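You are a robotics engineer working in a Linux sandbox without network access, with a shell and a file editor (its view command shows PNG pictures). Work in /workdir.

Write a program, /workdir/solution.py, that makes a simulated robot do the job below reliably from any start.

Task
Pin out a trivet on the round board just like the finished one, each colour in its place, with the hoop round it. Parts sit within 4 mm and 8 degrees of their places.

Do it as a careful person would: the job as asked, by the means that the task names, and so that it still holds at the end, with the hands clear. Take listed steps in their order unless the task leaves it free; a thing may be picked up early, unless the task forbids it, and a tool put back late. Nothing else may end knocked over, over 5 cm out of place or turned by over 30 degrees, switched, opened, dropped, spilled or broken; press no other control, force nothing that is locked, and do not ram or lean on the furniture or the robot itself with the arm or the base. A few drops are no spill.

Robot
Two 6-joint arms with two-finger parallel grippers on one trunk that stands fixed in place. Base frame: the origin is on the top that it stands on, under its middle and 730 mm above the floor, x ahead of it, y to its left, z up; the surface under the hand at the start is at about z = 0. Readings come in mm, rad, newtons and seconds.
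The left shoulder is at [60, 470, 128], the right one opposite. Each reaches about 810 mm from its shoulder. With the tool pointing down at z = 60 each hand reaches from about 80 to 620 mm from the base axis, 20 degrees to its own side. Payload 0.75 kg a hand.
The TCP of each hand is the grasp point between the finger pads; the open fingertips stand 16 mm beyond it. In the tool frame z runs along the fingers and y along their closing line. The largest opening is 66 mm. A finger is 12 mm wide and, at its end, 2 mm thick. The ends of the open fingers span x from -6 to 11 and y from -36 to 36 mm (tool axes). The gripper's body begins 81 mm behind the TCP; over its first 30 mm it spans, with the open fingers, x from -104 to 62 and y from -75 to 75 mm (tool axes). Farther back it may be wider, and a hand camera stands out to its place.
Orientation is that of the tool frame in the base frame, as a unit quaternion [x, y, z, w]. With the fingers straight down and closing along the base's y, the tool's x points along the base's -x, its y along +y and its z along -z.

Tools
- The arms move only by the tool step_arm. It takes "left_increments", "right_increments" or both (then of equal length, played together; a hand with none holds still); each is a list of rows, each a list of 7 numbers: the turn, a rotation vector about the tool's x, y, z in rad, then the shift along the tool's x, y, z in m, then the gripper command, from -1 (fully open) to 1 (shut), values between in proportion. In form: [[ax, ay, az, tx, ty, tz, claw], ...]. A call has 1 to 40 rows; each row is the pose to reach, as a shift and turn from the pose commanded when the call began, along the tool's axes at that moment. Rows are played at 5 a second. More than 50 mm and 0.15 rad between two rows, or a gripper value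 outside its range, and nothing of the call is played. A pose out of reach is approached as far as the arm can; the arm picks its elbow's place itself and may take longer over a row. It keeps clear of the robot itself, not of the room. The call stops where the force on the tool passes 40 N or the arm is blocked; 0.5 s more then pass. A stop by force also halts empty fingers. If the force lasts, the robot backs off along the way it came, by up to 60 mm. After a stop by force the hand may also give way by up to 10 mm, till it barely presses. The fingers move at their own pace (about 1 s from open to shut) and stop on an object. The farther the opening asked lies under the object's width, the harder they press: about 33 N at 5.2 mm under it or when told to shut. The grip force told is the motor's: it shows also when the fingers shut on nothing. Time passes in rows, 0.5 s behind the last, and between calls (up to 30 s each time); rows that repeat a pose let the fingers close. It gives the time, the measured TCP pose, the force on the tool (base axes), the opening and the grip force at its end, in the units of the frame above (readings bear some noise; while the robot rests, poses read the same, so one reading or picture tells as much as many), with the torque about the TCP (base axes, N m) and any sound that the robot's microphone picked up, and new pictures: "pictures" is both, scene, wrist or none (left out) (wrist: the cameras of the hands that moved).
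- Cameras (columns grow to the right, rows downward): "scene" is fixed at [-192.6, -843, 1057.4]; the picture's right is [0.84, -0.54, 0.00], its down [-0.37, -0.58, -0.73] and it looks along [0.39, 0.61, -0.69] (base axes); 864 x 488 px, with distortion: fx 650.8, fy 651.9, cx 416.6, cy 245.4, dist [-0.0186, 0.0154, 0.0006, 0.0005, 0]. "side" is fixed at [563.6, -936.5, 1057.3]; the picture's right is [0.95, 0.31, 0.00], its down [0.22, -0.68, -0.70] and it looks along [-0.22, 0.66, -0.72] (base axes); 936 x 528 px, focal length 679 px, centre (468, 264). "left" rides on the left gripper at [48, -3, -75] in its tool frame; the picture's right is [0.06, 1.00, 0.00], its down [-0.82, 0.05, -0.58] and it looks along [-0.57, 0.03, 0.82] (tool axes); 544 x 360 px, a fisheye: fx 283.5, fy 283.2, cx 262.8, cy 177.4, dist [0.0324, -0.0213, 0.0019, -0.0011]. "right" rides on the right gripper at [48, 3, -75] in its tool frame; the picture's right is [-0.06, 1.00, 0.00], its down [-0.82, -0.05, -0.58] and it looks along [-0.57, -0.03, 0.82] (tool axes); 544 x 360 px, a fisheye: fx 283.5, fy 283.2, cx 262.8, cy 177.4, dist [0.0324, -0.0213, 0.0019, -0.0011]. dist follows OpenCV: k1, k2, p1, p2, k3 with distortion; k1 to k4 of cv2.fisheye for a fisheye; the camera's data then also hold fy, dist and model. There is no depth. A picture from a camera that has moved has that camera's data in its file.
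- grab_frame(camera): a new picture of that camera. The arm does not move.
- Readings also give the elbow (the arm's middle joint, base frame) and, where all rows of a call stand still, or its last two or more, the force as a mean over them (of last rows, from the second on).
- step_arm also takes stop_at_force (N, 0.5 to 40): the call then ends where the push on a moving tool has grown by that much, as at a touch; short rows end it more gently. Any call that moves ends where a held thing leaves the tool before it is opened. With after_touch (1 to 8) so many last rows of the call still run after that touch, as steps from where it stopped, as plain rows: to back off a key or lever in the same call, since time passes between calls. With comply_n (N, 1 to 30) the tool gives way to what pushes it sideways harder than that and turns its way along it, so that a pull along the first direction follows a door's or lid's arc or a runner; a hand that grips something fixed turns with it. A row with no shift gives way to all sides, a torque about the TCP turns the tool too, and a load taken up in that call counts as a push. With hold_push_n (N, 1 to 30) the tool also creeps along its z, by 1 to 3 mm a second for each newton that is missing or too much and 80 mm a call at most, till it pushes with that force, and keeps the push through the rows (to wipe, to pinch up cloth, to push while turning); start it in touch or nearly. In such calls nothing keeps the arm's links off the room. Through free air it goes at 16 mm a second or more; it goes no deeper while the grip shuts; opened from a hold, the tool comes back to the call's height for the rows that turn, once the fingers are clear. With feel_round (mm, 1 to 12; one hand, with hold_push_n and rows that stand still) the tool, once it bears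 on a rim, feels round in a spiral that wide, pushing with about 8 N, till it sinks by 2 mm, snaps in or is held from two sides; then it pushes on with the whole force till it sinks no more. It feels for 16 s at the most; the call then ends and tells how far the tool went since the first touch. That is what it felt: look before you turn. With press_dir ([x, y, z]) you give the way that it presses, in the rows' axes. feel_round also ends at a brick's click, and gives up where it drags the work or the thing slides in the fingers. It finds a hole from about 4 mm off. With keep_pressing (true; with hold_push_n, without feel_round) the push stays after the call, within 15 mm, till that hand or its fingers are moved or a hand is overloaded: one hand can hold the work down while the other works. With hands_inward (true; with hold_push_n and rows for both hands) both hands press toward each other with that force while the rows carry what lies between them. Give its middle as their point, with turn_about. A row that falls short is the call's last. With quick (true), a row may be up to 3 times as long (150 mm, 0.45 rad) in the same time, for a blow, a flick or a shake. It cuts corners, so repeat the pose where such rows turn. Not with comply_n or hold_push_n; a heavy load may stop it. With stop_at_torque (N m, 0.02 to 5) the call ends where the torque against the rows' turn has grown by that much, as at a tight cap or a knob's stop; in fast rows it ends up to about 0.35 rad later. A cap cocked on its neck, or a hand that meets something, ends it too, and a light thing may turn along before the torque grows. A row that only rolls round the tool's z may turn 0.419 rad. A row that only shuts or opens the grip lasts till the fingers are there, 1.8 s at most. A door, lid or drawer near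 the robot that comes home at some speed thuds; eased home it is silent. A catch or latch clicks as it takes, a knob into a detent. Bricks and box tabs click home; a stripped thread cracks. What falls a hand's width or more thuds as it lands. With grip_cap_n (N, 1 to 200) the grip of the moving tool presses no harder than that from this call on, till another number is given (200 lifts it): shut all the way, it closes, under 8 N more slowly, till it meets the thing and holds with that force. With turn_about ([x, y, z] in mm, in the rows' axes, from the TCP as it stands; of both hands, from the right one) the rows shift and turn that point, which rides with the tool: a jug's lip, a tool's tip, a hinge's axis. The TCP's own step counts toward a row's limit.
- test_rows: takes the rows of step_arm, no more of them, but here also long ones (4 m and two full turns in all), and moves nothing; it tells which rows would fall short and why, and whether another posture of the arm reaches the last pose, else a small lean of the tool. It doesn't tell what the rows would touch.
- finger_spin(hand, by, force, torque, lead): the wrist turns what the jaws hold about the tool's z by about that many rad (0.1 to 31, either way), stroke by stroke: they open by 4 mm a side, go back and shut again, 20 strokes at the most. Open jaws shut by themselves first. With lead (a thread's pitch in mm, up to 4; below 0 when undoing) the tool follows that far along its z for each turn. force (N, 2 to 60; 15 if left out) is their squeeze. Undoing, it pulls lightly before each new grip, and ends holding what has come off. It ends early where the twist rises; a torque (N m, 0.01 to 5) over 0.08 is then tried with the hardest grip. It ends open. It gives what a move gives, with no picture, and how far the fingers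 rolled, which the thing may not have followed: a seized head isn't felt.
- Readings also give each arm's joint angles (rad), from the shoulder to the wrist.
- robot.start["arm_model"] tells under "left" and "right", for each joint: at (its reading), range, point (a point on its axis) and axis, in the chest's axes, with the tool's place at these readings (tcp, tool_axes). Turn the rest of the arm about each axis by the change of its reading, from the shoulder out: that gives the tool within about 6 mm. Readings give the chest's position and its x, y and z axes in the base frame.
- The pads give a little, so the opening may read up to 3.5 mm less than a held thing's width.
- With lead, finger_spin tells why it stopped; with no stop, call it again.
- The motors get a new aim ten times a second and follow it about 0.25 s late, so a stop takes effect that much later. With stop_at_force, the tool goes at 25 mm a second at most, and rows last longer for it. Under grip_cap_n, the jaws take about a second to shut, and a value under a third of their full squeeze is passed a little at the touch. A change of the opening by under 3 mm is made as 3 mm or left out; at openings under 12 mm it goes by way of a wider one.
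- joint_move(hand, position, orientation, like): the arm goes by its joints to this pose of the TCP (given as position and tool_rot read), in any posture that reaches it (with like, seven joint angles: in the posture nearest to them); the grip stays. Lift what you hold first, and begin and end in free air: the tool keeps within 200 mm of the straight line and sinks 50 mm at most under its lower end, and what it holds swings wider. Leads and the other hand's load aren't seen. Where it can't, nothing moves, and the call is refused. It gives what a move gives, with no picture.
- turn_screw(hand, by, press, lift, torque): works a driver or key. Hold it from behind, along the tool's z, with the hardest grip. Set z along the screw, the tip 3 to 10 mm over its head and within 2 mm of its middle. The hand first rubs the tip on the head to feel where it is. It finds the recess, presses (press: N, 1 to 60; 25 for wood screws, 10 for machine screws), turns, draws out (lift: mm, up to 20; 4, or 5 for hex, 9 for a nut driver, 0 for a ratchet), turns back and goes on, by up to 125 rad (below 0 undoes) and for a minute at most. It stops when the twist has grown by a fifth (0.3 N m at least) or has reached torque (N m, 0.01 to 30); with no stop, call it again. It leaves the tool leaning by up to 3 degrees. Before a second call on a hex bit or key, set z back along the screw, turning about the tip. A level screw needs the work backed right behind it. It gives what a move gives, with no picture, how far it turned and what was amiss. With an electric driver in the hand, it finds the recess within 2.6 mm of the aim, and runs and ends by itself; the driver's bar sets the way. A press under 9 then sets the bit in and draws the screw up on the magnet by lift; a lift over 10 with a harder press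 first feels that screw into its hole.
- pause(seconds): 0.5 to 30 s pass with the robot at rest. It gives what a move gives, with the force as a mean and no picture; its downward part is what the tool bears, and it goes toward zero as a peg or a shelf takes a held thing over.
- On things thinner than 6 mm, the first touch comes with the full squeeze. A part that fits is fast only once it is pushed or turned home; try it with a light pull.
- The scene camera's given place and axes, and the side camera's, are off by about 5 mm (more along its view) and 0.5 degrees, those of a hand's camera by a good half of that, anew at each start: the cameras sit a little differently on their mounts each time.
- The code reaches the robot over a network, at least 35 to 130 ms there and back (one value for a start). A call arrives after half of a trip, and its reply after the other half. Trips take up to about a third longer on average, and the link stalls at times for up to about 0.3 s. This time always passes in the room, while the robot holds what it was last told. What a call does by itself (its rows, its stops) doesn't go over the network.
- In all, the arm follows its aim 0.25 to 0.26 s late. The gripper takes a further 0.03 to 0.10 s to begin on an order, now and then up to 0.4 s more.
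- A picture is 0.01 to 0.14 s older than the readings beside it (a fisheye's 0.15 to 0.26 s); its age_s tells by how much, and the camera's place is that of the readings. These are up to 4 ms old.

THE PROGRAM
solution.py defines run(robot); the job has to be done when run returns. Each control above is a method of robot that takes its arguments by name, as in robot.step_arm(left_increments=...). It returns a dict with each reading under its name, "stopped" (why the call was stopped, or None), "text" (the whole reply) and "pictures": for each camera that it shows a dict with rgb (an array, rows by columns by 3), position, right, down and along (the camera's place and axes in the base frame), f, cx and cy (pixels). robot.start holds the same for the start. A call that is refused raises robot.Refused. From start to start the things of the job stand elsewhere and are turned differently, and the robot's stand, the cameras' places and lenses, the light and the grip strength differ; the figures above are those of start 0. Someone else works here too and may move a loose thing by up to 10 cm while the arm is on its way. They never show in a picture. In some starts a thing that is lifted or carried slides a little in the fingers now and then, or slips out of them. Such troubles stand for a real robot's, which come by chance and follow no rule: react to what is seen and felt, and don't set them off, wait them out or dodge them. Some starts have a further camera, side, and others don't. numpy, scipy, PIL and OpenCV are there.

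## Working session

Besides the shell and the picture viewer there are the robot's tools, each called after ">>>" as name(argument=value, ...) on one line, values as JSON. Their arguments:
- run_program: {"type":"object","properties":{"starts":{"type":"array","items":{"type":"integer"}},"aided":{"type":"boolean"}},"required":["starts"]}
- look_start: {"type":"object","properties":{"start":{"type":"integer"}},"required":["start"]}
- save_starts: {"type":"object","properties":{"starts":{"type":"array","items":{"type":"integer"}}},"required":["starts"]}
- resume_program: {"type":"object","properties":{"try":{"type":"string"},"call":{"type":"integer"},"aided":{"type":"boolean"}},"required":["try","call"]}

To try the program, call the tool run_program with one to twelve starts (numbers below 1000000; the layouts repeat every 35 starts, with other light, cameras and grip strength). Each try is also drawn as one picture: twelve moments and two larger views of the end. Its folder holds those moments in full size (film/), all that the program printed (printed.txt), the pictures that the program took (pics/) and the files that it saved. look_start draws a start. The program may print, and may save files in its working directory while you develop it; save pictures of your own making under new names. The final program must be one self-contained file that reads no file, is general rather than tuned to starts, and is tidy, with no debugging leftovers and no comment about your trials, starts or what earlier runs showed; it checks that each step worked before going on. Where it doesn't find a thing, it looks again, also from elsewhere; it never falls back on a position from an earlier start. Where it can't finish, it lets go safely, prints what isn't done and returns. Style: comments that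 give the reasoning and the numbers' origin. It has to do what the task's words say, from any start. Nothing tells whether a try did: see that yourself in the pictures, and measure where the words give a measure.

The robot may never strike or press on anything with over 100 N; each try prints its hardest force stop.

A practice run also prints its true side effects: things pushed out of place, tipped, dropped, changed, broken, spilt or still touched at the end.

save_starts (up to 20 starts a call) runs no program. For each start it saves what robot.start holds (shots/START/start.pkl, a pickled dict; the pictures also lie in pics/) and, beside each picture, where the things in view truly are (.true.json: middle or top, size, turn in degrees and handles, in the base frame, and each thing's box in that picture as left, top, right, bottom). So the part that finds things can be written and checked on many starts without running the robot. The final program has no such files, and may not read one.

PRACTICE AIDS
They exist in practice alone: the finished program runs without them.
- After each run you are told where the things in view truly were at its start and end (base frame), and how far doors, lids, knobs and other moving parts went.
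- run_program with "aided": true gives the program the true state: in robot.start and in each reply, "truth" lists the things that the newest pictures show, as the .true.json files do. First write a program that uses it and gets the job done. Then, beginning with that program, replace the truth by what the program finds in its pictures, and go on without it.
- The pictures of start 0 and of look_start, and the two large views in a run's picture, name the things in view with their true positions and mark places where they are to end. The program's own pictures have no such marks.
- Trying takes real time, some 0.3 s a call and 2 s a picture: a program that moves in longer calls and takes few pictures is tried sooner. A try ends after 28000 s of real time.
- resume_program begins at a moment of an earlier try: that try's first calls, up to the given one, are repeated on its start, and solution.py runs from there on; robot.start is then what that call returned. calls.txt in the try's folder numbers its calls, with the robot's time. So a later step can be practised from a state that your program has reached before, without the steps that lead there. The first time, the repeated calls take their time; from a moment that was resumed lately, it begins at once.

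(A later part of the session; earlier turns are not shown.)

>>> run_program(starts=[743,265,1001,1003,1005,1010,1012,1016,1019,1023,1026,1033], aided=true)

```text
start 743: the program ran to its end; ended at 951 s after 360 calls; force stops 0; side effects: none; picture: runs/020_start743/film.png
truly, at the start (base frame, mm): striped rosette middle [398.0, 344.0, 25.0], turned 90.0 degrees; cream rosette middle [222.0, 344.0, 25.0], turned 90.0 degrees; red rosette middle [222.0, 256.0, 25.0], turned 90.0 degrees; black rosette middle [310.0, 388.0, 25.0], turned 90.0 degrees; cream rosette middle [397.0, 256.0, 25.0], turned 86.0 degrees; red rosette middle [310.0, 300.0, 25.0], turned 90.0 degrees; black rosette middle [310.0, 212.0, 25.0], turned 90.0 degrees; green bead middle [26.0, -268.0, 8.0], turned 17.0 degrees; cream bead middle [426.0, 1.0, 8.0], turned 1.0 degrees; green bead middle [150.0, 64.0, 8.0], turned 146.0 degrees; cream bead middle [435.0, -361.0, 8.0], turned -95.0 degrees; green bead middle [222.0, -416.0, 8.0], turned 102.0 degrees; cream bead middle [302.0, -344.0, 8.0], turned 176.0 degrees; striped border hoop middle [413.0, -215.0, 8.0], turned 93.0 degrees; finished trivet middle [551.0, 91.0, 114.0], turned -89.0 degrees
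truly, at the end (base frame, mm): striped rosette middle [281.0, 40.0, 21.0], turned 51.0 degrees; cream rosette middle [280.0, -17.0, 21.0], turned 89.0 degrees; red rosette middle [230.0, 69.0, 21.0], turned 68.0 degrees; black rosette middle [231.0, 11.0, 21.0], turned 41.0 degrees; cream rosette middle [280.0, 97.0, 21.0], turned 98.0 degrees; red rosette middle [330.0, 12.0, 21.0], turned 60.0 degrees; black rosette middle [329.0, 68.0, 21.0], turned 77.0 degrees; green bead middle [205.0, 40.0, 26.0], turned -29.0 degrees; cream bead middle [355.0, 40.0, 26.0], turned 51.0 degrees; green bead middle [317.0, 105.0, 26.0], turned 112.0 degrees; cream bead middle [243.0, -25.0, 26.0], turned -77.0 degrees; green bead middle [317.0, -25.0, 26.0], turned 151.0 degrees; cream bead middle [243.0, 105.0, 26.0], turned -173.0 degrees; striped border hoop middle [280.0, 38.0, 26.0], turned 158.0 degrees; narrow openwork band middle [340.0, -720.0, 15.0], turned -90.0 degrees; black lantern band middle [165.0, -715.0, 15.0], turned -90.0 degrees
Trying again for the cream bead: the cream bead is no longer where it was.
The trivet is pinned out, with the hoop round it.

start 265: the program ran to its end; ended at 860 s after 339 calls; force stops 0; side effects: none; picture: runs/020_start265/film.png
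truly, at the start (base frame, mm): striped rosette middle [399.0, 344.0, 25.0], turned 87.0 degrees; cream rosette middle [222.0, 344.0, 25.0], turned 90.0 degrees; red rosette middle [222.0, 256.0, 25.0], turned 90.0 degrees; black rosette middle [310.0, 388.0, 25.0], turned 90.0 degrees; cream rosette middle [398.0, 256.0, 25.0], turned 90.0 degrees; red rosette middle [310.0, 300.0, 25.0], turned 90.0 degrees; black rosette middle [310.0, 212.0, 25.0], turned 90.0 degrees; green bead middle [91.0, -9.0, 8.0], turned -131.0 degrees; cream bead middle [106.0, -299.0, 8.0], turned 56.0 degrees; green bead middle [174.0, -51.0, 8.0], turned 51.0 degrees; cream bead middle [208.0, -308.0, 18.0], turned 162.0 degrees; green bead middle [250.0, -389.0, 8.0], turned 53.0 degrees; cream bead middle [315.0, -127.0, 8.0], turned -110.0 degrees; striped border hoop middle [400.0, -287.0, 8.0], turned -14.0 degrees; finished trivet middle [526.0, 14.0, 114.0], turned -65.0 degrees
truly, at the end (base frame, mm): striped rosette middle [280.0, 40.0, 21.0], turned 46.0 degrees; cream rosette middle [280.0, -17.0, 21.0], turned 86.0 degrees; red rosette middle [230.0, 69.0, 21.0], turned 82.0 degrees; black rosette middle [231.0, 11.0, 21.0], turned 34.0 degrees; cream rosette middle [280.0, 97.0, 21.0], turned 69.0 degrees; red rosette middle [329.0, 11.0, 21.0], turned 52.0 degrees; black rosette middle [329.0, 69.0, 21.0], turned 99.0 degrees; green bead middle [205.0, 40.0, 26.0], turned 124.0 degrees; cream bead middle [242.0, -25.0, 26.0], turned 68.0 degrees; green bead middle [318.0, 105.0, 26.0], turned 70.0 degrees; cream bead middle [242.0, 106.0, 26.0], turned 130.0 degrees; green bead middle [318.0, -25.0, 26.0], turned 89.0 degrees; cream bead middle [355.0, 40.0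, 26.0], turned -111.0 degrees; striped border hoop middle [279.0, 42.0, 26.0], turned 57.0 degrees; narrow openwork band middle [340.0, -720.0, 15.0], turned -90.0 degrees; black lantern band middle [165.0, -715.0, 15.0], turned -90.0 degrees
The trivet is pinned out, with the hoop round it.

start 1001: the program ran to its end; ended at 882 s after 341 calls; force stops 0; side effects: none; picture: runs/020_start1001/film.png
truly, at the start (base frame, mm): striped rosette middle [398.0, 344.0, 25.0], turned 90.0 degrees; cream rosette middle [222.0, 344.0, 25.0], turned 90.0 degrees; red rosette middle [222.0, 256.0, 25.0], turned 90.0 degrees; black rosette middle [310.0, 388.0, 25.0], turned 90.0 degrees; cream rosette middle [398.0, 256.0, 25.0], turned 90.0 degrees; red rosette middle [310.0, 300.0, 25.0], turned 90.0 degrees; black rosette middle [310.0, 212.0, 25.0], turned 90.0 degrees; green bead middle [423.0, 114.0, 8.0], turned -61.0 degrees; cream bead middle [133.0, 17.0, 8.0], turned -73.0 degrees; green bead middle [117.0, -100.0, 8.0], turned 165.0 degrees; cream bead middle [205.0, -153.0, 18.0], turned 61.0 degrees; green bead middle [33.0, -124.0, 8.0], turned -94.0 degrees; cream bead middle [263.0, -124.0, 8.0], turned -12.0 degrees; striped border hoop middle [397.0, -293.0, 8.0], turned 88.0 degrees; narrow openwork band middle [340.0, -720.0, 15.0], turned -90.0 degrees; black lantern band middle [165.0, -715.0, 15.0], turned -90.0 degrees
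truly, at the end (base frame, mm): striped rosette middle [281.0, 40.0, 21.0], turned 42.0 degrees; cream rosette middle [280.0, -17.0, 21.0], turned 89.0 degrees; red rosette middle [230.0, 69.0, 21.0], turned 74.0 degrees; black rosette middle [230.0, 11.0, 21.0], turned 35.0 degrees; cream rosette middle [280.0, 97.0, 21.0], turned 64.0 degrees; red rosette middle [330.0, 11.0, 21.0], turned 46.0 degrees; black rosette middle [330.0, 69.0, 21.0], turned 81.0 degrees; green bead middle [318.0, 106.0, 26.0], turned -73.0 degrees; cream bead middle [355.0, 40.0, 26.0], turned -110.0 degrees; green bead middle [204.0, 41.0, 26.0], turned 156.0 degrees; cream bead middle [242.0, 105.0, 26.0], turned 27.0 degrees; green bead middle [317.0, -25.0, 26.0], turned -89.0 degrees; cream bead middle [242.0, -25.0, 26.0], turned 6.0 degrees; striped border hoop middle [280.0, 40.0, 26.0], turned 168.0 degrees; narrow openwork band middle [340.0, -720.0, 15.0], turned -90.0 degrees; black lantern band middle [165.0, -715.0, 15.0], turned -90.0 degrees
Trying again for the cream bead: the cream bead is no longer where it was.
The trivet is pinned out, with the hoop round it.

start 1003: the program ran to its end; ended at 963 s after 346 calls; force stops 0; side effects: none; picture: runs/020_start1003/film.png
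truly, at the start (base frame, mm): striped rosette middle [398.0, 344.0, 25.0], turned 90.0 degrees; cream rosette middle [222.0, 344.0, 25.0], turned 90.0 degrees; red rosette middle [222.0, 256.0, 25.0], turned 90.0 degrees; black rosette middle [310.0, 388.0, 25.0], turned 90.0 degrees; cream rosette middle [398.0, 256.0, 25.0], turned 90.0 degrees; red rosette middle [310.0, 300.0, 25.0], turned 90.0 degrees; black rosette middle [310.0, 212.0, 25.0], turned 90.0 degrees; green bead middle [229.0, -412.0, 8.0], turned -96.0 degrees; cream bead middle [268.0, -323.0, 8.0], turned -108.0 degrees; green bead middle [292.0, -84.0, 8.0], turned -65.0 degrees; cream bead middle [254.0, -133.0, 8.0], turned 126.0 degrees; green bead middle [136.0, -311.0, 8.0], turned -61.0 degrees; cream bead middle [179.0, -371.0, 10.0], turned 136.0 degrees; striped border hoop middle [485.0, -252.0, 8.0], turned 167.0 degrees; finished trivet middle [552.0, 58.0, 114.0], turned -81.0 degrees
truly, at the end (base frame, mm): striped rosette middle [280.0, 40.0, 21.0], turned 50.0 degrees; cream rosette middle [281.0, -17.0, 21.0], turned 84.0 degrees; red rosette middle [230.0, 69.0, 21.0], turned 64.0 degrees; black rosette middle [230.0, 11.0, 21.0], turned 40.0 degrees; cream rosette middle [280.0, 98.0, 21.0], turned 84.0 degrees; red rosette middle [330.0, 11.0, 21.0], turned 45.0 degrees; black rosette middle [329.0, 69.0, 21.0], turned 84.0 degrees; green bead middle [318.0, -26.0, 26.0], turned -7.0 degrees; cream bead middle [243.0, 105.0, 26.0], turned -58.0 degrees; green bead middle [318.0, 106.0, 26.0], turned -35.0 degrees; cream bead middle [356.0, 41.0, 26.0], turned 120.0 degrees; green bead middle [205.0, 40.0, 26.0], turned -36.0 degrees; cream bead middle [242.0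, -26.0, 26.0], turned 148.0 degrees; striped border hoop middle [280.0, 40.0, 26.0], turned -124.0 degrees; black lantern band middle [165.0, -715.0, 15.0], turned -90.0 degrees; narrow openwork band middle [340.0, -720.0, 15.0], turned -90.0 degrees
Trying again for the green bead: the green bead is no longer where it was.
The trivet is pinned out, with the hoop round it.

start 1005: the program ran to its end; ended at 980 s after 372 calls; force stops 0; side effects: none; picture: runs/020_start1005/film.png
truly, at the start (base frame, mm): striped rosette middle [348.0, 344.0, 25.0], turned 90.0 degrees; cream rosette middle [172.0, 344.0, 25.0], turned 90.0 degrees; red rosette middle [172.0, 256.0, 25.0], turned 90.0 degrees; black rosette middle [260.0, 388.0, 25.0], turned 90.0 degrees; cream rosette middle [348.0, 256.0, 25.0], turned 90.0 degrees; red rosette middle [260.0, 300.0, 25.0], turned 90.0 degrees; black rosette middle [260.0, 212.0, 25.0], turned 90.0 degrees; green bead middle [129.0, -46.0, 8.0], turned -44.0 degrees; cream bead middle [-35.0, -329.0, 8.0], turned -37.0 degrees; green bead middle [93.0, 46.0, 8.0], turned -58.0 degrees; cream bead middle [-19.0, -215.0, 8.0], turned 74.0 degrees; green bead middle [79.0, -37.0, 8.0], turned 109.0 degrees; cream bead middle [53.0, -205.0, 8.0], turned -125.0 degrees; striped border hoop middle [332.0, -306.0, 8.0], turned 36.0 degrees; narrow openwork band middle [290.0, -720.0, 15.0], turned -90.0 degrees; black lantern band middle [115.0, -715.0, 15.0], turned -90.0 degrees
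truly, at the end (base frame, mm): striped rosette middle [230.0, 40.0, 21.0], turned 45.0 degrees; cream rosette middle [230.0, -17.0, 21.0], turned 83.0 degrees; red rosette middle [180.0, 69.0, 21.0], turned 84.0 degrees; black rosette middle [181.0, 11.0, 21.0], turned 40.0 degrees; cream rosette middle [230.0, 97.0, 21.0], turned 79.0 degrees; red rosette middle [279.0, 11.0, 21.0], turned 52.0 degrees; black rosette middle [280.0, 68.0, 21.0], turned 85.0 degrees; green bead middle [155.0, 40.0, 26.0], turned 16.0 degrees; cream bead middle [192.0, -25.0, 26.0], turned -29.0 degrees; green bead middle [268.0, 105.0, 26.0], turned -170.0 degrees; cream bead middle [193.0, 105.0, 26.0], turned 36.0 degrees; green bead middle [267.0, -25.0, 26.0], turned -117.0 degrees; cream bead middle [305.0, 39.0, 26.0], turned -152.0 degrees; striped border hoop middle [230.0, 39.0, 26.0], turned 70.0 degrees; narrow openwork band middle [290.0, -720.0, 15.0], turned -90.0 degrees; black lantern band middle [115.0, -715.0, 15.0], turned -90.0 degrees
The trivet is pinned out, with the hoop round it.

start 1010: the program ran to its end; ended at 967 s after 354 calls; force stops 0; side effects: none; picture: runs/020_start1010/film.png
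truly, at the start (base frame, mm): striped rosette middle [398.0, 344.0, 25.0], turned 90.0 degrees; cream rosette middle [222.0, 344.0, 25.0], turned 90.0 degrees; red rosette middle [222.0, 256.0, 25.0], turned 91.0 degrees; black rosette middle [311.0, 388.0, 25.0], turned 90.0 degrees; cream rosette middle [398.0, 256.0, 25.0], turned 90.0 degrees; red rosette middle [310.0, 300.0, 25.0], turned 90.0 degrees; black rosette middle [310.0, 212.0, 25.0], turned 90.0 degrees; green bead middle [277.0, -136.0, 8.0], turned -68.0 degrees; cream bead middle [96.0, 41.0, 8.0], turned 71.0 degrees; green bead middle [307.0, -368.0, 8.0], turned 49.0 degrees; cream bead middle [130.0, -361.0, 8.0], turned 74.0 degrees; green bead middle [351.0, -76.0, 8.0], turned 67.0 degrees; cream bead middle [116.0, -267.0, 8.0], turned -5.0 degrees; striped border hoop middle [457.0, -305.0, 8.0], turned 164.0 degrees; finished trivet middle [495.0, 4.0, 114.0], turned -82.0 degrees
truly, at the end (base frame, mm): striped rosette middle [280.0, 40.0, 21.0], turned 42.0 degrees; cream rosette middle [280.0, -17.0, 21.0], turned 115.0 degrees; red rosette middle [230.0, 69.0, 21.0], turned 78.0 degrees; black rosette middle [230.0, 12.0, 21.0], turned 43.0 degrees; cream rosette middle [280.0, 97.0, 21.0], turned 70.0 degrees; red rosette middle [330.0, 12.0, 21.0], turned 57.0 degrees; black rosette middle [330.0, 68.0, 21.0], turned 115.0 degrees; green bead middle [205.0, 39.0, 26.0], turned -51.0 degrees; cream bead middle [355.0, 40.0, 26.0], turned -59.0 degrees; green bead middle [318.0, -25.0, 26.0], turned 85.0 degrees; cream bead middle [243.0, -25.0, 26.0], turned 43.0 degrees; green bead middle [318.0, 105.0, 26.0], turned 46.0 degrees; cream bead middle [243.0, 105.0, 26.0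], turned 35.0 degrees; striped border hoop middle [280.0, 38.0, 26.0], turned -113.0 degrees; black lantern band middle [165.0, -715.0, 15.0], turned -90.0 degrees; narrow openwork band middle [340.0, -720.0, 15.0], turned -90.0 degrees
The trivet is pinned out, with the hoop round it.

start 1012: the program ran to its end; ended at 853 s after 341 calls; force stops 0; side effects: none; picture: runs/020_start1012/film.png
truly, at the start (base frame, mm): striped rosette middle [348.0, 344.0, 25.0], turned 90.0 degrees; cream rosette middle [172.0, 344.0, 25.0], turned 90.0 degrees; red rosette middle [172.0, 256.0, 25.0], turned 90.0 degrees; black rosette middle [260.0, 388.0, 25.0], turned 90.0 degrees; cream rosette middle [348.0, 256.0, 25.0], turned 90.0 degrees; red rosette middle [260.0, 300.0, 25.0], turned 90.0 degrees; black rosette middle [260.0, 212.0, 25.0], turned 90.0 degrees; green bead middle [306.0, -203.0, 8.0], turned -20.0 degrees; cream bead middle [310.0, -72.0, 8.0], turned 101.0 degrees; green bead middle [83.0, 98.0, 8.0], turned -147.0 degrees; cream bead middle [354.0, 53.0, 8.0], turned -178.0 degrees; green bead middle [19.0, -224.0, 8.0], turned -72.0 degrees; cream bead middle [285.0, -421.0, 8.0], turned 85.0 degrees; striped border hoop middle [499.0, -195.0, 8.0], turned -65.0 degrees; finished trivet middle [532.0, 70.0, 114.0], turned -88.0 degrees
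truly, at the end (base frame, mm): striped rosette middle [230.0, 40.0, 21.0], turned 44.0 degrees; cream rosette middle [229.0, -17.0, 21.0], turned 84.0 degrees; red rosette middle [181.0, 69.0, 21.0], turned 81.0 degrees; black rosette middle [181.0, 12.0, 21.0], turned 39.0 degrees; cream rosette middle [230.0, 98.0, 21.0], turned 75.0 degrees; red rosette middle [280.0, 11.0, 21.0], turned 52.0 degrees; black rosette middle [279.0, 69.0, 21.0], turned 75.0 degrees; green bead middle [155.0, 40.0, 26.0], turned 12.0 degrees; cream bead middle [193.0, 105.0, 26.0], turned 100.0 degrees; green bead middle [268.0, 105.0, 26.0], turned 143.0 degrees; cream bead middle [305.0, 40.0, 26.0], turned 129.0 degrees; green bead middle [268.0, -26.0, 26.0], turned -99.0 degrees; cream bead middle [193.0, -26.0, 26.0], turned 145.0 degrees; striped border hoop middle [230.0, 42.0, 26.0], turned -36.0 degrees; narrow openwork band middle [290.0, -720.0, 15.0], turned -90.0 degrees; black lantern band middle [115.0, -715.0, 15.0], turned -90.0 degrees
The trivet is pinned out, with the hoop round it.

start 1016: the program ran to its end; ended at 896 s after 349 calls; force stops 0; side effects: none; picture: runs/020_start1016/film.png
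truly, at the start (base frame, mm): striped rosette middle [398.0, 344.0, 25.0], turned 90.0 degrees; cream rosette middle [222.0, 344.0, 25.0], turned 90.0 degrees; red rosette middle [222.0, 256.0, 25.0], turned 90.0 degrees; black rosette middle [310.0, 388.0, 25.0], turned 90.0 degrees; cream rosette middle [398.0, 256.0, 25.0], turned 90.0 degrees; red rosette middle [310.0, 300.0, 25.0], turned 90.0 degrees; black rosette middle [310.0, 212.0, 25.0], turned 90.0 degrees; green bead middle [403.0, -1.0, 8.0], turned -21.0 degrees; cream bead middle [92.0, -291.0, 8.0], turned -75.0 degrees; green bead middle [63.0, 96.0, 8.0], turned 24.0 degrees; cream bead middle [89.0, -144.0, 8.0], turned 151.0 degrees; green bead middle [58.0, -339.0, 8.0], turned 76.0 degrees; cream bead middle [170.0, -69.0, 8.0], turned 31.0 degrees; striped border hoop middle [399.0, -262.0, 8.0], turned 15.0 degrees; narrow openwork band middle [340.0, -720.0, 15.0], turned -90.0 degrees; black lantern band middle [165.0, -715.0, 15.0], turned -90.0 degrees
truly, at the end (base frame, mm): striped rosette middle [280.0, 41.0, 21.0], turned 46.0 degrees; cream rosette middle [280.0, -18.0, 21.0], turned 82.0 degrees; red rosette middle [230.0, 68.0, 21.0], turned 79.0 degrees; black rosette middle [230.0, 12.0, 21.0], turned 42.0 degrees; cream rosette middle [280.0, 97.0, 21.0], turned 72.0 degrees; red rosette middle [330.0, 11.0, 21.0], turned 46.0 degrees; black rosette middle [330.0, 68.0, 21.0], turned 78.0 degrees; green bead middle [318.0, 106.0, 26.0], turned -103.0 degrees; cream bead middle [242.0, -25.0, 26.0], turned -105.0 degrees; green bead middle [205.0, 40.0, 26.0], turned -107.0 degrees; cream bead middle [243.0, 105.0, 26.0], turned 129.0 degrees; green bead middle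 [317.0, -25.0, 26.0], turned -50.0 degrees; cream bead middle [355.0, 40.0, 26.0], turned 52.0 degrees; striped border hoop middle [281.0, 39.0, 26.0], turned 88.0 degrees; black lantern band middle [165.0, -715.0, 15.0], turned -90.0 degrees; narrow openwork band middle [340.0, -720.0, 15.0], turned -90.0 degrees
The trivet is pinned out, with the hoop round it.

start 1019: the program ran to its end; ended at 935 s after 373 calls; force stops 0; side effects: none; picture: runs/020_start1019/film.png
truly, at the start (base frame, mm): striped rosette middle [398.0, 344.0, 25.0], turned 90.0 degrees; cream rosette middle [222.0, 344.0, 25.0], turned 90.0 degrees; red rosette middle [222.0, 256.0, 25.0], turned 90.0 degrees; black rosette middle [310.0, 388.0, 25.0], turned 90.0 degrees; cream rosette middle [398.0, 256.0, 25.0], turned 90.0 degrees; red rosette middle [310.0, 300.0, 25.0], turned 90.0 degrees; black rosette middle [310.0, 212.0, 25.0], turned 90.0 degrees; green bead middle [141.0, 51.0, 8.0], turned -16.0 degrees; cream bead middle [129.0, -19.0, 8.0], turned 47.0 degrees; green bead middle [35.0, -173.0, 8.0], turned 170.0 degrees; cream bead middle [195.0, -135.0, 18.0], turned -95.0 degrees; green bead middle [247.0, -239.0, 8.0], turned -42.0 degrees; cream bead middle [124.0, -232.0, 8.0], turned 26.0 degrees; striped border hoop middle [383.0, -208.0, 8.0], turned 83.0 degrees; finished trivet middle [534.0, 47.0, 114.0], turned -78.0 degrees
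truly, at the end (base frame, mm): striped rosette middle [280.0, 40.0, 21.0], turned 59.0 degrees; cream rosette middle [280.0, -17.0, 21.0], turned 123.0 degrees; red rosette middle [230.0, 69.0, 21.0], turned 74.0 degrees; black rosette middle [231.0, 12.0, 21.0], turned 33.0 degrees; cream rosette middle [280.0, 98.0, 21.0], turned 63.0 degrees; red rosette middle [330.0, 12.0, 21.0], turned 51.0 degrees; black rosette middle [329.0, 69.0, 21.0], turned 81.0 degrees; green bead middle [317.0, 106.0, 26.0], turned 33.0 degrees; cream bead middle [355.0, 40.0, 26.0], turned 30.0 degrees; green bead middle [205.0, 40.0, 26.0], turned 168.0 degrees; cream bead middle [242.0, 105.0, 26.0], turned -90.0 degrees; green bead middle [317.0, -25.0, 26.0], turned 5.0 degrees; cream bead middle [243.0, -25.0, 26.0], turned 4.0 degrees; striped border hoop middle [281.0, 41.0, 26.0], turned 147.0 degrees; narrow openwork band middle [340.0, -720.0, 15.0], turned -90.0 degrees; black lantern band middle [165.0, -715.0, 15.0], turned -90.0 degrees
Trying again for the cream rosette: the cream rosette does not show in the fingers.
The trivet is pinned out, with the hoop round it.

start 1023: the program ran to its end; ended at 904 s after 366 calls; force stops 0; side effects: none; picture: runs/020_start1023/film.png
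truly, at the start (base frame, mm): striped rosette middle [398.0, 344.0, 25.0], turned 90.0 degrees; cream rosette middle [222.0, 344.0, 25.0], turned 90.0 degrees; red rosette middle [222.0, 256.0, 25.0], turned 90.0 degrees; black rosette middle [310.0, 388.0, 25.0], turned 90.0 degrees; cream rosette middle [397.0, 256.0, 25.0], turned 86.0 degrees; red rosette middle [310.0, 300.0, 25.0], turned 90.0 degrees; black rosette middle [310.0, 212.0, 25.0], turned 90.0 degrees; green bead middle [26.0, -268.0, 8.0], turned 17.0 degrees; cream bead middle [426.0, 1.0, 8.0], turned 1.0 degrees; green bead middle [150.0, 64.0, 8.0], turned 146.0 degrees; cream bead middle [435.0, -361.0, 8.0], turned -95.0 degrees; green bead middle [222.0, -416.0, 8.0], turned 102.0 degrees; cream bead middle [302.0, -344.0, 8.0], turned 176.0 degrees; striped border hoop middle [413.0, -215.0, 8.0], turned 93.0 degrees; finished trivet middle [551.0, 91.0, 114.0], turned -89.0 degrees
truly, at the end (base frame, mm): striped rosette middle [281.0, 40.0, 21.0], turned 45.0 degrees; cream rosette middle [280.0, -18.0, 21.0], turned 87.0 degrees; red rosette middle [230.0, 69.0, 21.0], turned 63.0 degrees; black rosette middle [230.0, 11.0, 21.0], turned 33.0 degrees; cream rosette middle [280.0, 98.0, 21.0], turned 89.0 degrees; red rosette middle [329.0, 11.0, 21.0], turned 60.0 degrees; black rosette middle [330.0, 69.0, 21.0], turned 83.0 degrees; green bead middle [205.0, 40.0, 26.0], turned -19.0 degrees; cream bead middle [355.0, 40.0, 26.0], turned -38.0 degrees; green bead middle [317.0, 105.0, 26.0], turned 122.0 degrees; cream bead middle [242.0, -25.0, 26.0], turned -53.0 degrees; green bead middle [318.0, -25.0, 26.0], turned -149.0 degrees; cream bead middle [242.0, 106.0,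 26.0], turned -138.0 degrees; striped border hoop middle [281.0, 39.0, 26.0], turned 157.0 degrees; narrow openwork band middle [340.0, -720.0, 15.0], turned -90.0 degrees; black lantern band middle [165.0, -715.0, 15.0], turned -90.0 degrees
The trivet is pinned out, with the hoop round it.

start 1026: the program ran to its end; ended at 933 s after 365 calls; force stops 0; side effects: none; picture: runs/020_start1026/film.png
truly, at the start (base frame, mm): striped rosette middle [398.0, 344.0, 25.0], turned 90.0 degrees; cream rosette middle [222.0, 344.0, 25.0], turned 90.0 degrees; red rosette middle [222.0, 256.0, 25.0], turned 90.0 degrees; black rosette middle [310.0, 387.0, 25.0], turned 92.0 degrees; cream rosette middle [398.0, 256.0, 25.0], turned 90.0 degrees; red rosette middle [310.0, 300.0, 25.0], turned 90.0 degrees; black rosette middle [310.0, 212.0, 25.0], turned 90.0 degrees; green bead middle [139.0, -222.0, 8.0], turned 106.0 degrees; cream bead middle [398.0, -44.0, 8.0], turned 70.0 degrees; green bead middle [261.0, -88.0, 8.0], turned 113.0 degrees; cream bead middle [257.0, -406.0, 8.0], turned 47.0 degrees; green bead middle [303.0, -185.0, 8.0], turned 129.0 degrees; cream bead middle [272.0, -254.0, 8.0], turned -86.0 degrees; striped border hoop middle [509.0, -268.0, 8.0], turned 72.0 degrees; finished trivet middle [560.0, 13.0, 114.0], turned -102.0 degrees
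truly, at the end (base frame, mm): striped rosette middle [281.0, 40.0, 21.0], turned 53.0 degrees; cream rosette middle [280.0, -17.0, 21.0], turned 74.0 degrees; red rosette middle [230.0, 69.0, 21.0], turned 70.0 degrees; black rosette middle [230.0, 11.0, 21.0], turned 42.0 degrees; cream rosette middle [280.0, 97.0, 21.0], turned 77.0 degrees; red rosette middle [330.0, 11.0, 21.0], turned 62.0 degrees; black rosette middle [329.0, 68.0, 21.0], turned 76.0 degrees; green bead middle [317.0, -25.0, 26.0], turned 95.0 degrees; cream bead middle [355.0, 40.0, 26.0], turned 74.0 degrees; green bead middle [317.0, 105.0, 26.0], turned 139.0 degrees; cream bead middle [242.0, -25.0, 26.0], turned 101.0 degrees; green bead middle [205.0, 41.0, 26.0], turned 165.0 degrees; cream bead middle [243.0, 106.0, 26.0], turned -54.0 degrees; striped border hoop middle [280.0, 41.0, 26.0], turned 66.0 degrees; black lantern band middle [165.0, -715.0, 15.0], turned -90.0 degrees; narrow openwork band middle [340.0, -720.0, 15.0], turned -90.0 degrees
Trying again for the cream bead: the cream bead is no longer where it was.
The trivet is pinned out, with the hoop round it.

start 1033: the program ran to its end; ended at 880 s after 347 calls; force stops 0; side effects: none; picture: runs/020_start1033/film.png
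truly, at the start (base frame, mm): striped rosette middle [448.0, 344.0, 25.0], turned 90.0 degrees; cream rosette middle [272.0, 344.0, 25.0], turned 90.0 degrees; red rosette middle [272.0, 256.0, 25.0], turned 90.0 degrees; black rosette middle [360.0, 388.0, 25.0], turned 90.0 degrees; cream rosette middle [447.0, 255.0, 25.0], turned 90.0 degrees; red rosette middle [360.0, 300.0, 25.0], turned 90.0 degrees; black rosette middle [360.0, 212.0, 25.0], turned 90.0 degrees; green bead middle [177.0, 74.0, 8.0], turned -47.0 degrees; cream bead middle [253.0, -410.0, 8.0], turned 35.0 degrees; green bead middle [421.0, -47.0, 8.0], turned -175.0 degrees; cream bead middle [340.0, -123.0, 8.0], turned -179.0 degrees; green bead middle [179.0, -263.0, 8.0], turned -99.0 degrees; cream bead middle [39.0, -264.0, 8.0], turned 82.0 degrees; striped border hoop middle [561.0, -170.0, 8.0], turned 165.0 degrees; finished trivet middle [607.0, 116.0, 114.0], turned -79.0 degrees
truly, at the end (base frame, mm): striped rosette middle [330.0, 40.0, 21.0], turned 55.0 degrees; cream rosette middle [330.0, -17.0, 21.0], turned 79.0 degrees; red rosette middle [280.0, 68.0, 21.0], turned 68.0 degrees; black rosette middle [281.0, 11.0, 21.0], turned 36.0 degrees; cream rosette middle [330.0, 97.0, 21.0], turned 102.0 degrees; red rosette middle [380.0, 11.0, 21.0], turned 43.0 degrees; black rosette middle [379.0, 68.0, 21.0], turned 82.0 degrees; green bead middle [255.0, 39.0, 26.0], turned -48.0 degrees; cream bead middle [292.0, -25.0, 26.0], turned 108.0 degrees; green bead middle [368.0, 105.0, 26.0], turned -176.0 degrees; cream bead middle [405.0, 39.0, 26.0], turned 180.0 degrees; green bead middle [368.0, -25.0, 26.0], turned -103.0 degrees; cream bead middle [292.0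, 105.0, 26.0], turned -35.0 degrees; striped border hoop middle [331.0, 41.0, 26.0], turned -160.0 degrees; black lantern band middle [215.0, -715.0, 15.0], turned -90.0 degrees; narrow openwork band middle [390.0, -720.0, 15.0], turned -90.0 degrees
The trivet is pinned out, with the hoop round it.
```

View /workdir/runs/020_start1019/film.png

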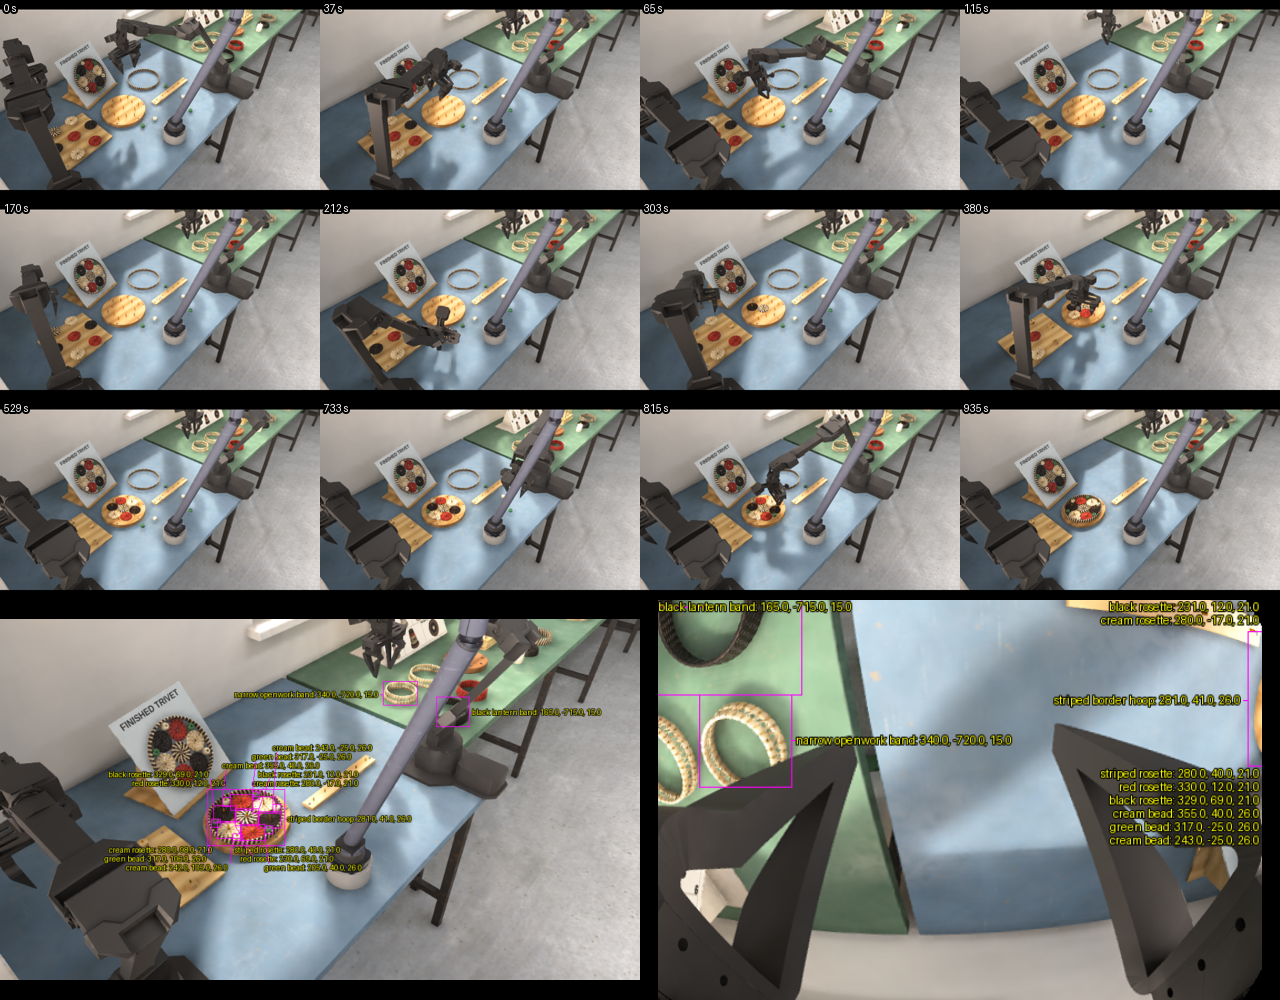

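```bash
cd /workdir; grep -n -B12 -A22 "does not show" runs/020_start1019/trace.txt | cut -c1-220
```

```text
77- 102    307    notice cR[389,259,24]0.83
78- 102    307   inspect [392.4 257.8  20.7] -> cream rosette [389.4 259.1  25. ] t0 m0.77 [true cream [398.0, 256.0, 25.0] t0]
79- 102    307   grasp left hold [ 3.   0.  11.5] tilt 6 turn 12 direct
80- 103    311    settle True 0 [-0.   1.3  0.3] F5
81- 105    314    settle True 1 [ 0.2  0.4 -0.5] F2
82- 106    317    load [ 3.  -0.3 10.9] [ 6.3 -0.1] m0.75 sw0.1 w54.3 new at [388.9 257.5  25.5] t0 [true cream [398.0, 255.0, 25.0] t0]
83- 108    323    load [ 3.  -0.3 10.9] [ 6.3 -0.1] m0.75 sw0.1 w54.3 same at [269.7 100.6  54. ] t3 [true cream [278.0, 99.0, 53.0] t3]
84- 108    323    shift [-0.2 -0.3 -0.3]
85- 110    326    load [ 3.  -0.3 10.9] [ 6.3 -0.1] m0.75 sw0.1 w54.3 same at [271.6 101.1  43.1] t1 [true cream [280.0, 100.0, 42.0] t2]
86- 110    326    shift [ 0.7 -0.4 -1. ]
87- 118    334    settle False 8 [ 2.3 -0.7  0.1] F-2
88- 121    339    settle True 1 [-0.8  0.4  0.3] F-2
89: 122    339   TROUBLE Trying again for the cream rosette: the cream rosette does not show in the fingers.
90- 125    345    notice gB[136,54,11]0.95 cB[123,-16,10]1.00 cR[273,99,22]0.74 sH[377,-208,6]0.88
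91- 126    348    notice gB[136,53,10]0.96 cR[272,99,21]0.86
92- 126    348   inspect [271.8  98.7  21. ] -> cream rosette [272.   98.9  21.1] t0 m0.77 [true cream [280.0, 98.0, 21.0] t0]
93- 126    348 DONE cream rosette [true cream [280.0, 98.0, 21.0] t0]
94- 126    348 FILL red rosette [223.1  69.7  21. ]
95- 127    353    notice rR[214,257,26]0.88 bR[302,391,24]0.84
96- 128    356    notice rR[213,257,25]0.84 bR[302,391,23]0.86
97- 128    356   inspect [213.5 257.1  21.1] -> red rosette [213.4 257.   25.1] t0 m0.86 [true red [222.0, 256.0, 25.0] t0]
98- 128    356   grasp left hold [ 3.   0.  11.5] tilt 6 turn 2 direct
99- 129    360    settle True 0 [-0.8  1.  -1.4] F6
100- 130    362    settle True 0 [-0.2 -1.   0.5] F1
101- 131    365    load [ 3.9 -0.1 11.8] [7.3 0.1] m0.87 sw0.2 w54.9 new at [213.7 255.5  25.2] t1 [true red [222.0, 255.0, 25.0] t0]
102- 133    372    load [ 3.9 -0.1 11.8] [7.3 0.1] m0.87 sw0.2 w54.9 same at [222.8  71.3  53.1] t3 [true red [230.0, 71.0, 53.0] t4]
103- 133    372    shift [-0.4 -0.3 -0.1]
104- 135    374    load [ 3.9 -0.1 11.8] [7.3 0.1] m0.87 sw0.2 w54.9 same at [222.   69.7  45.8] t2 [true red [229.0, 69.0, 46.0] t2]
105- 135    374    shift [-0.5 -0.8 -0.3]
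106- 142    381    settle True 7 [ 0.1  0.3 -0.4] F1
107- 144    385    settle True 0 [-0.6 -0.2 -0.6] F0
108- 145    385    load [ 3.9 -0.1 11.8] [7.3 0.1] m0.87 sw0.2 w54.9 same at [222.1  68.9  30.7] t0 [true red [230.0, 68.0, 31.0] t0]
109- 145    385   insert True
110- 148    390    shows red rosette [0.  0.1 0.2] t1 m0.84 s1.00 red [true red [230.0, 69.0, 21.0] t0]
111- 148    390 DONE red rosette [true red [230.0, 69.0, 21.0] t0]
```

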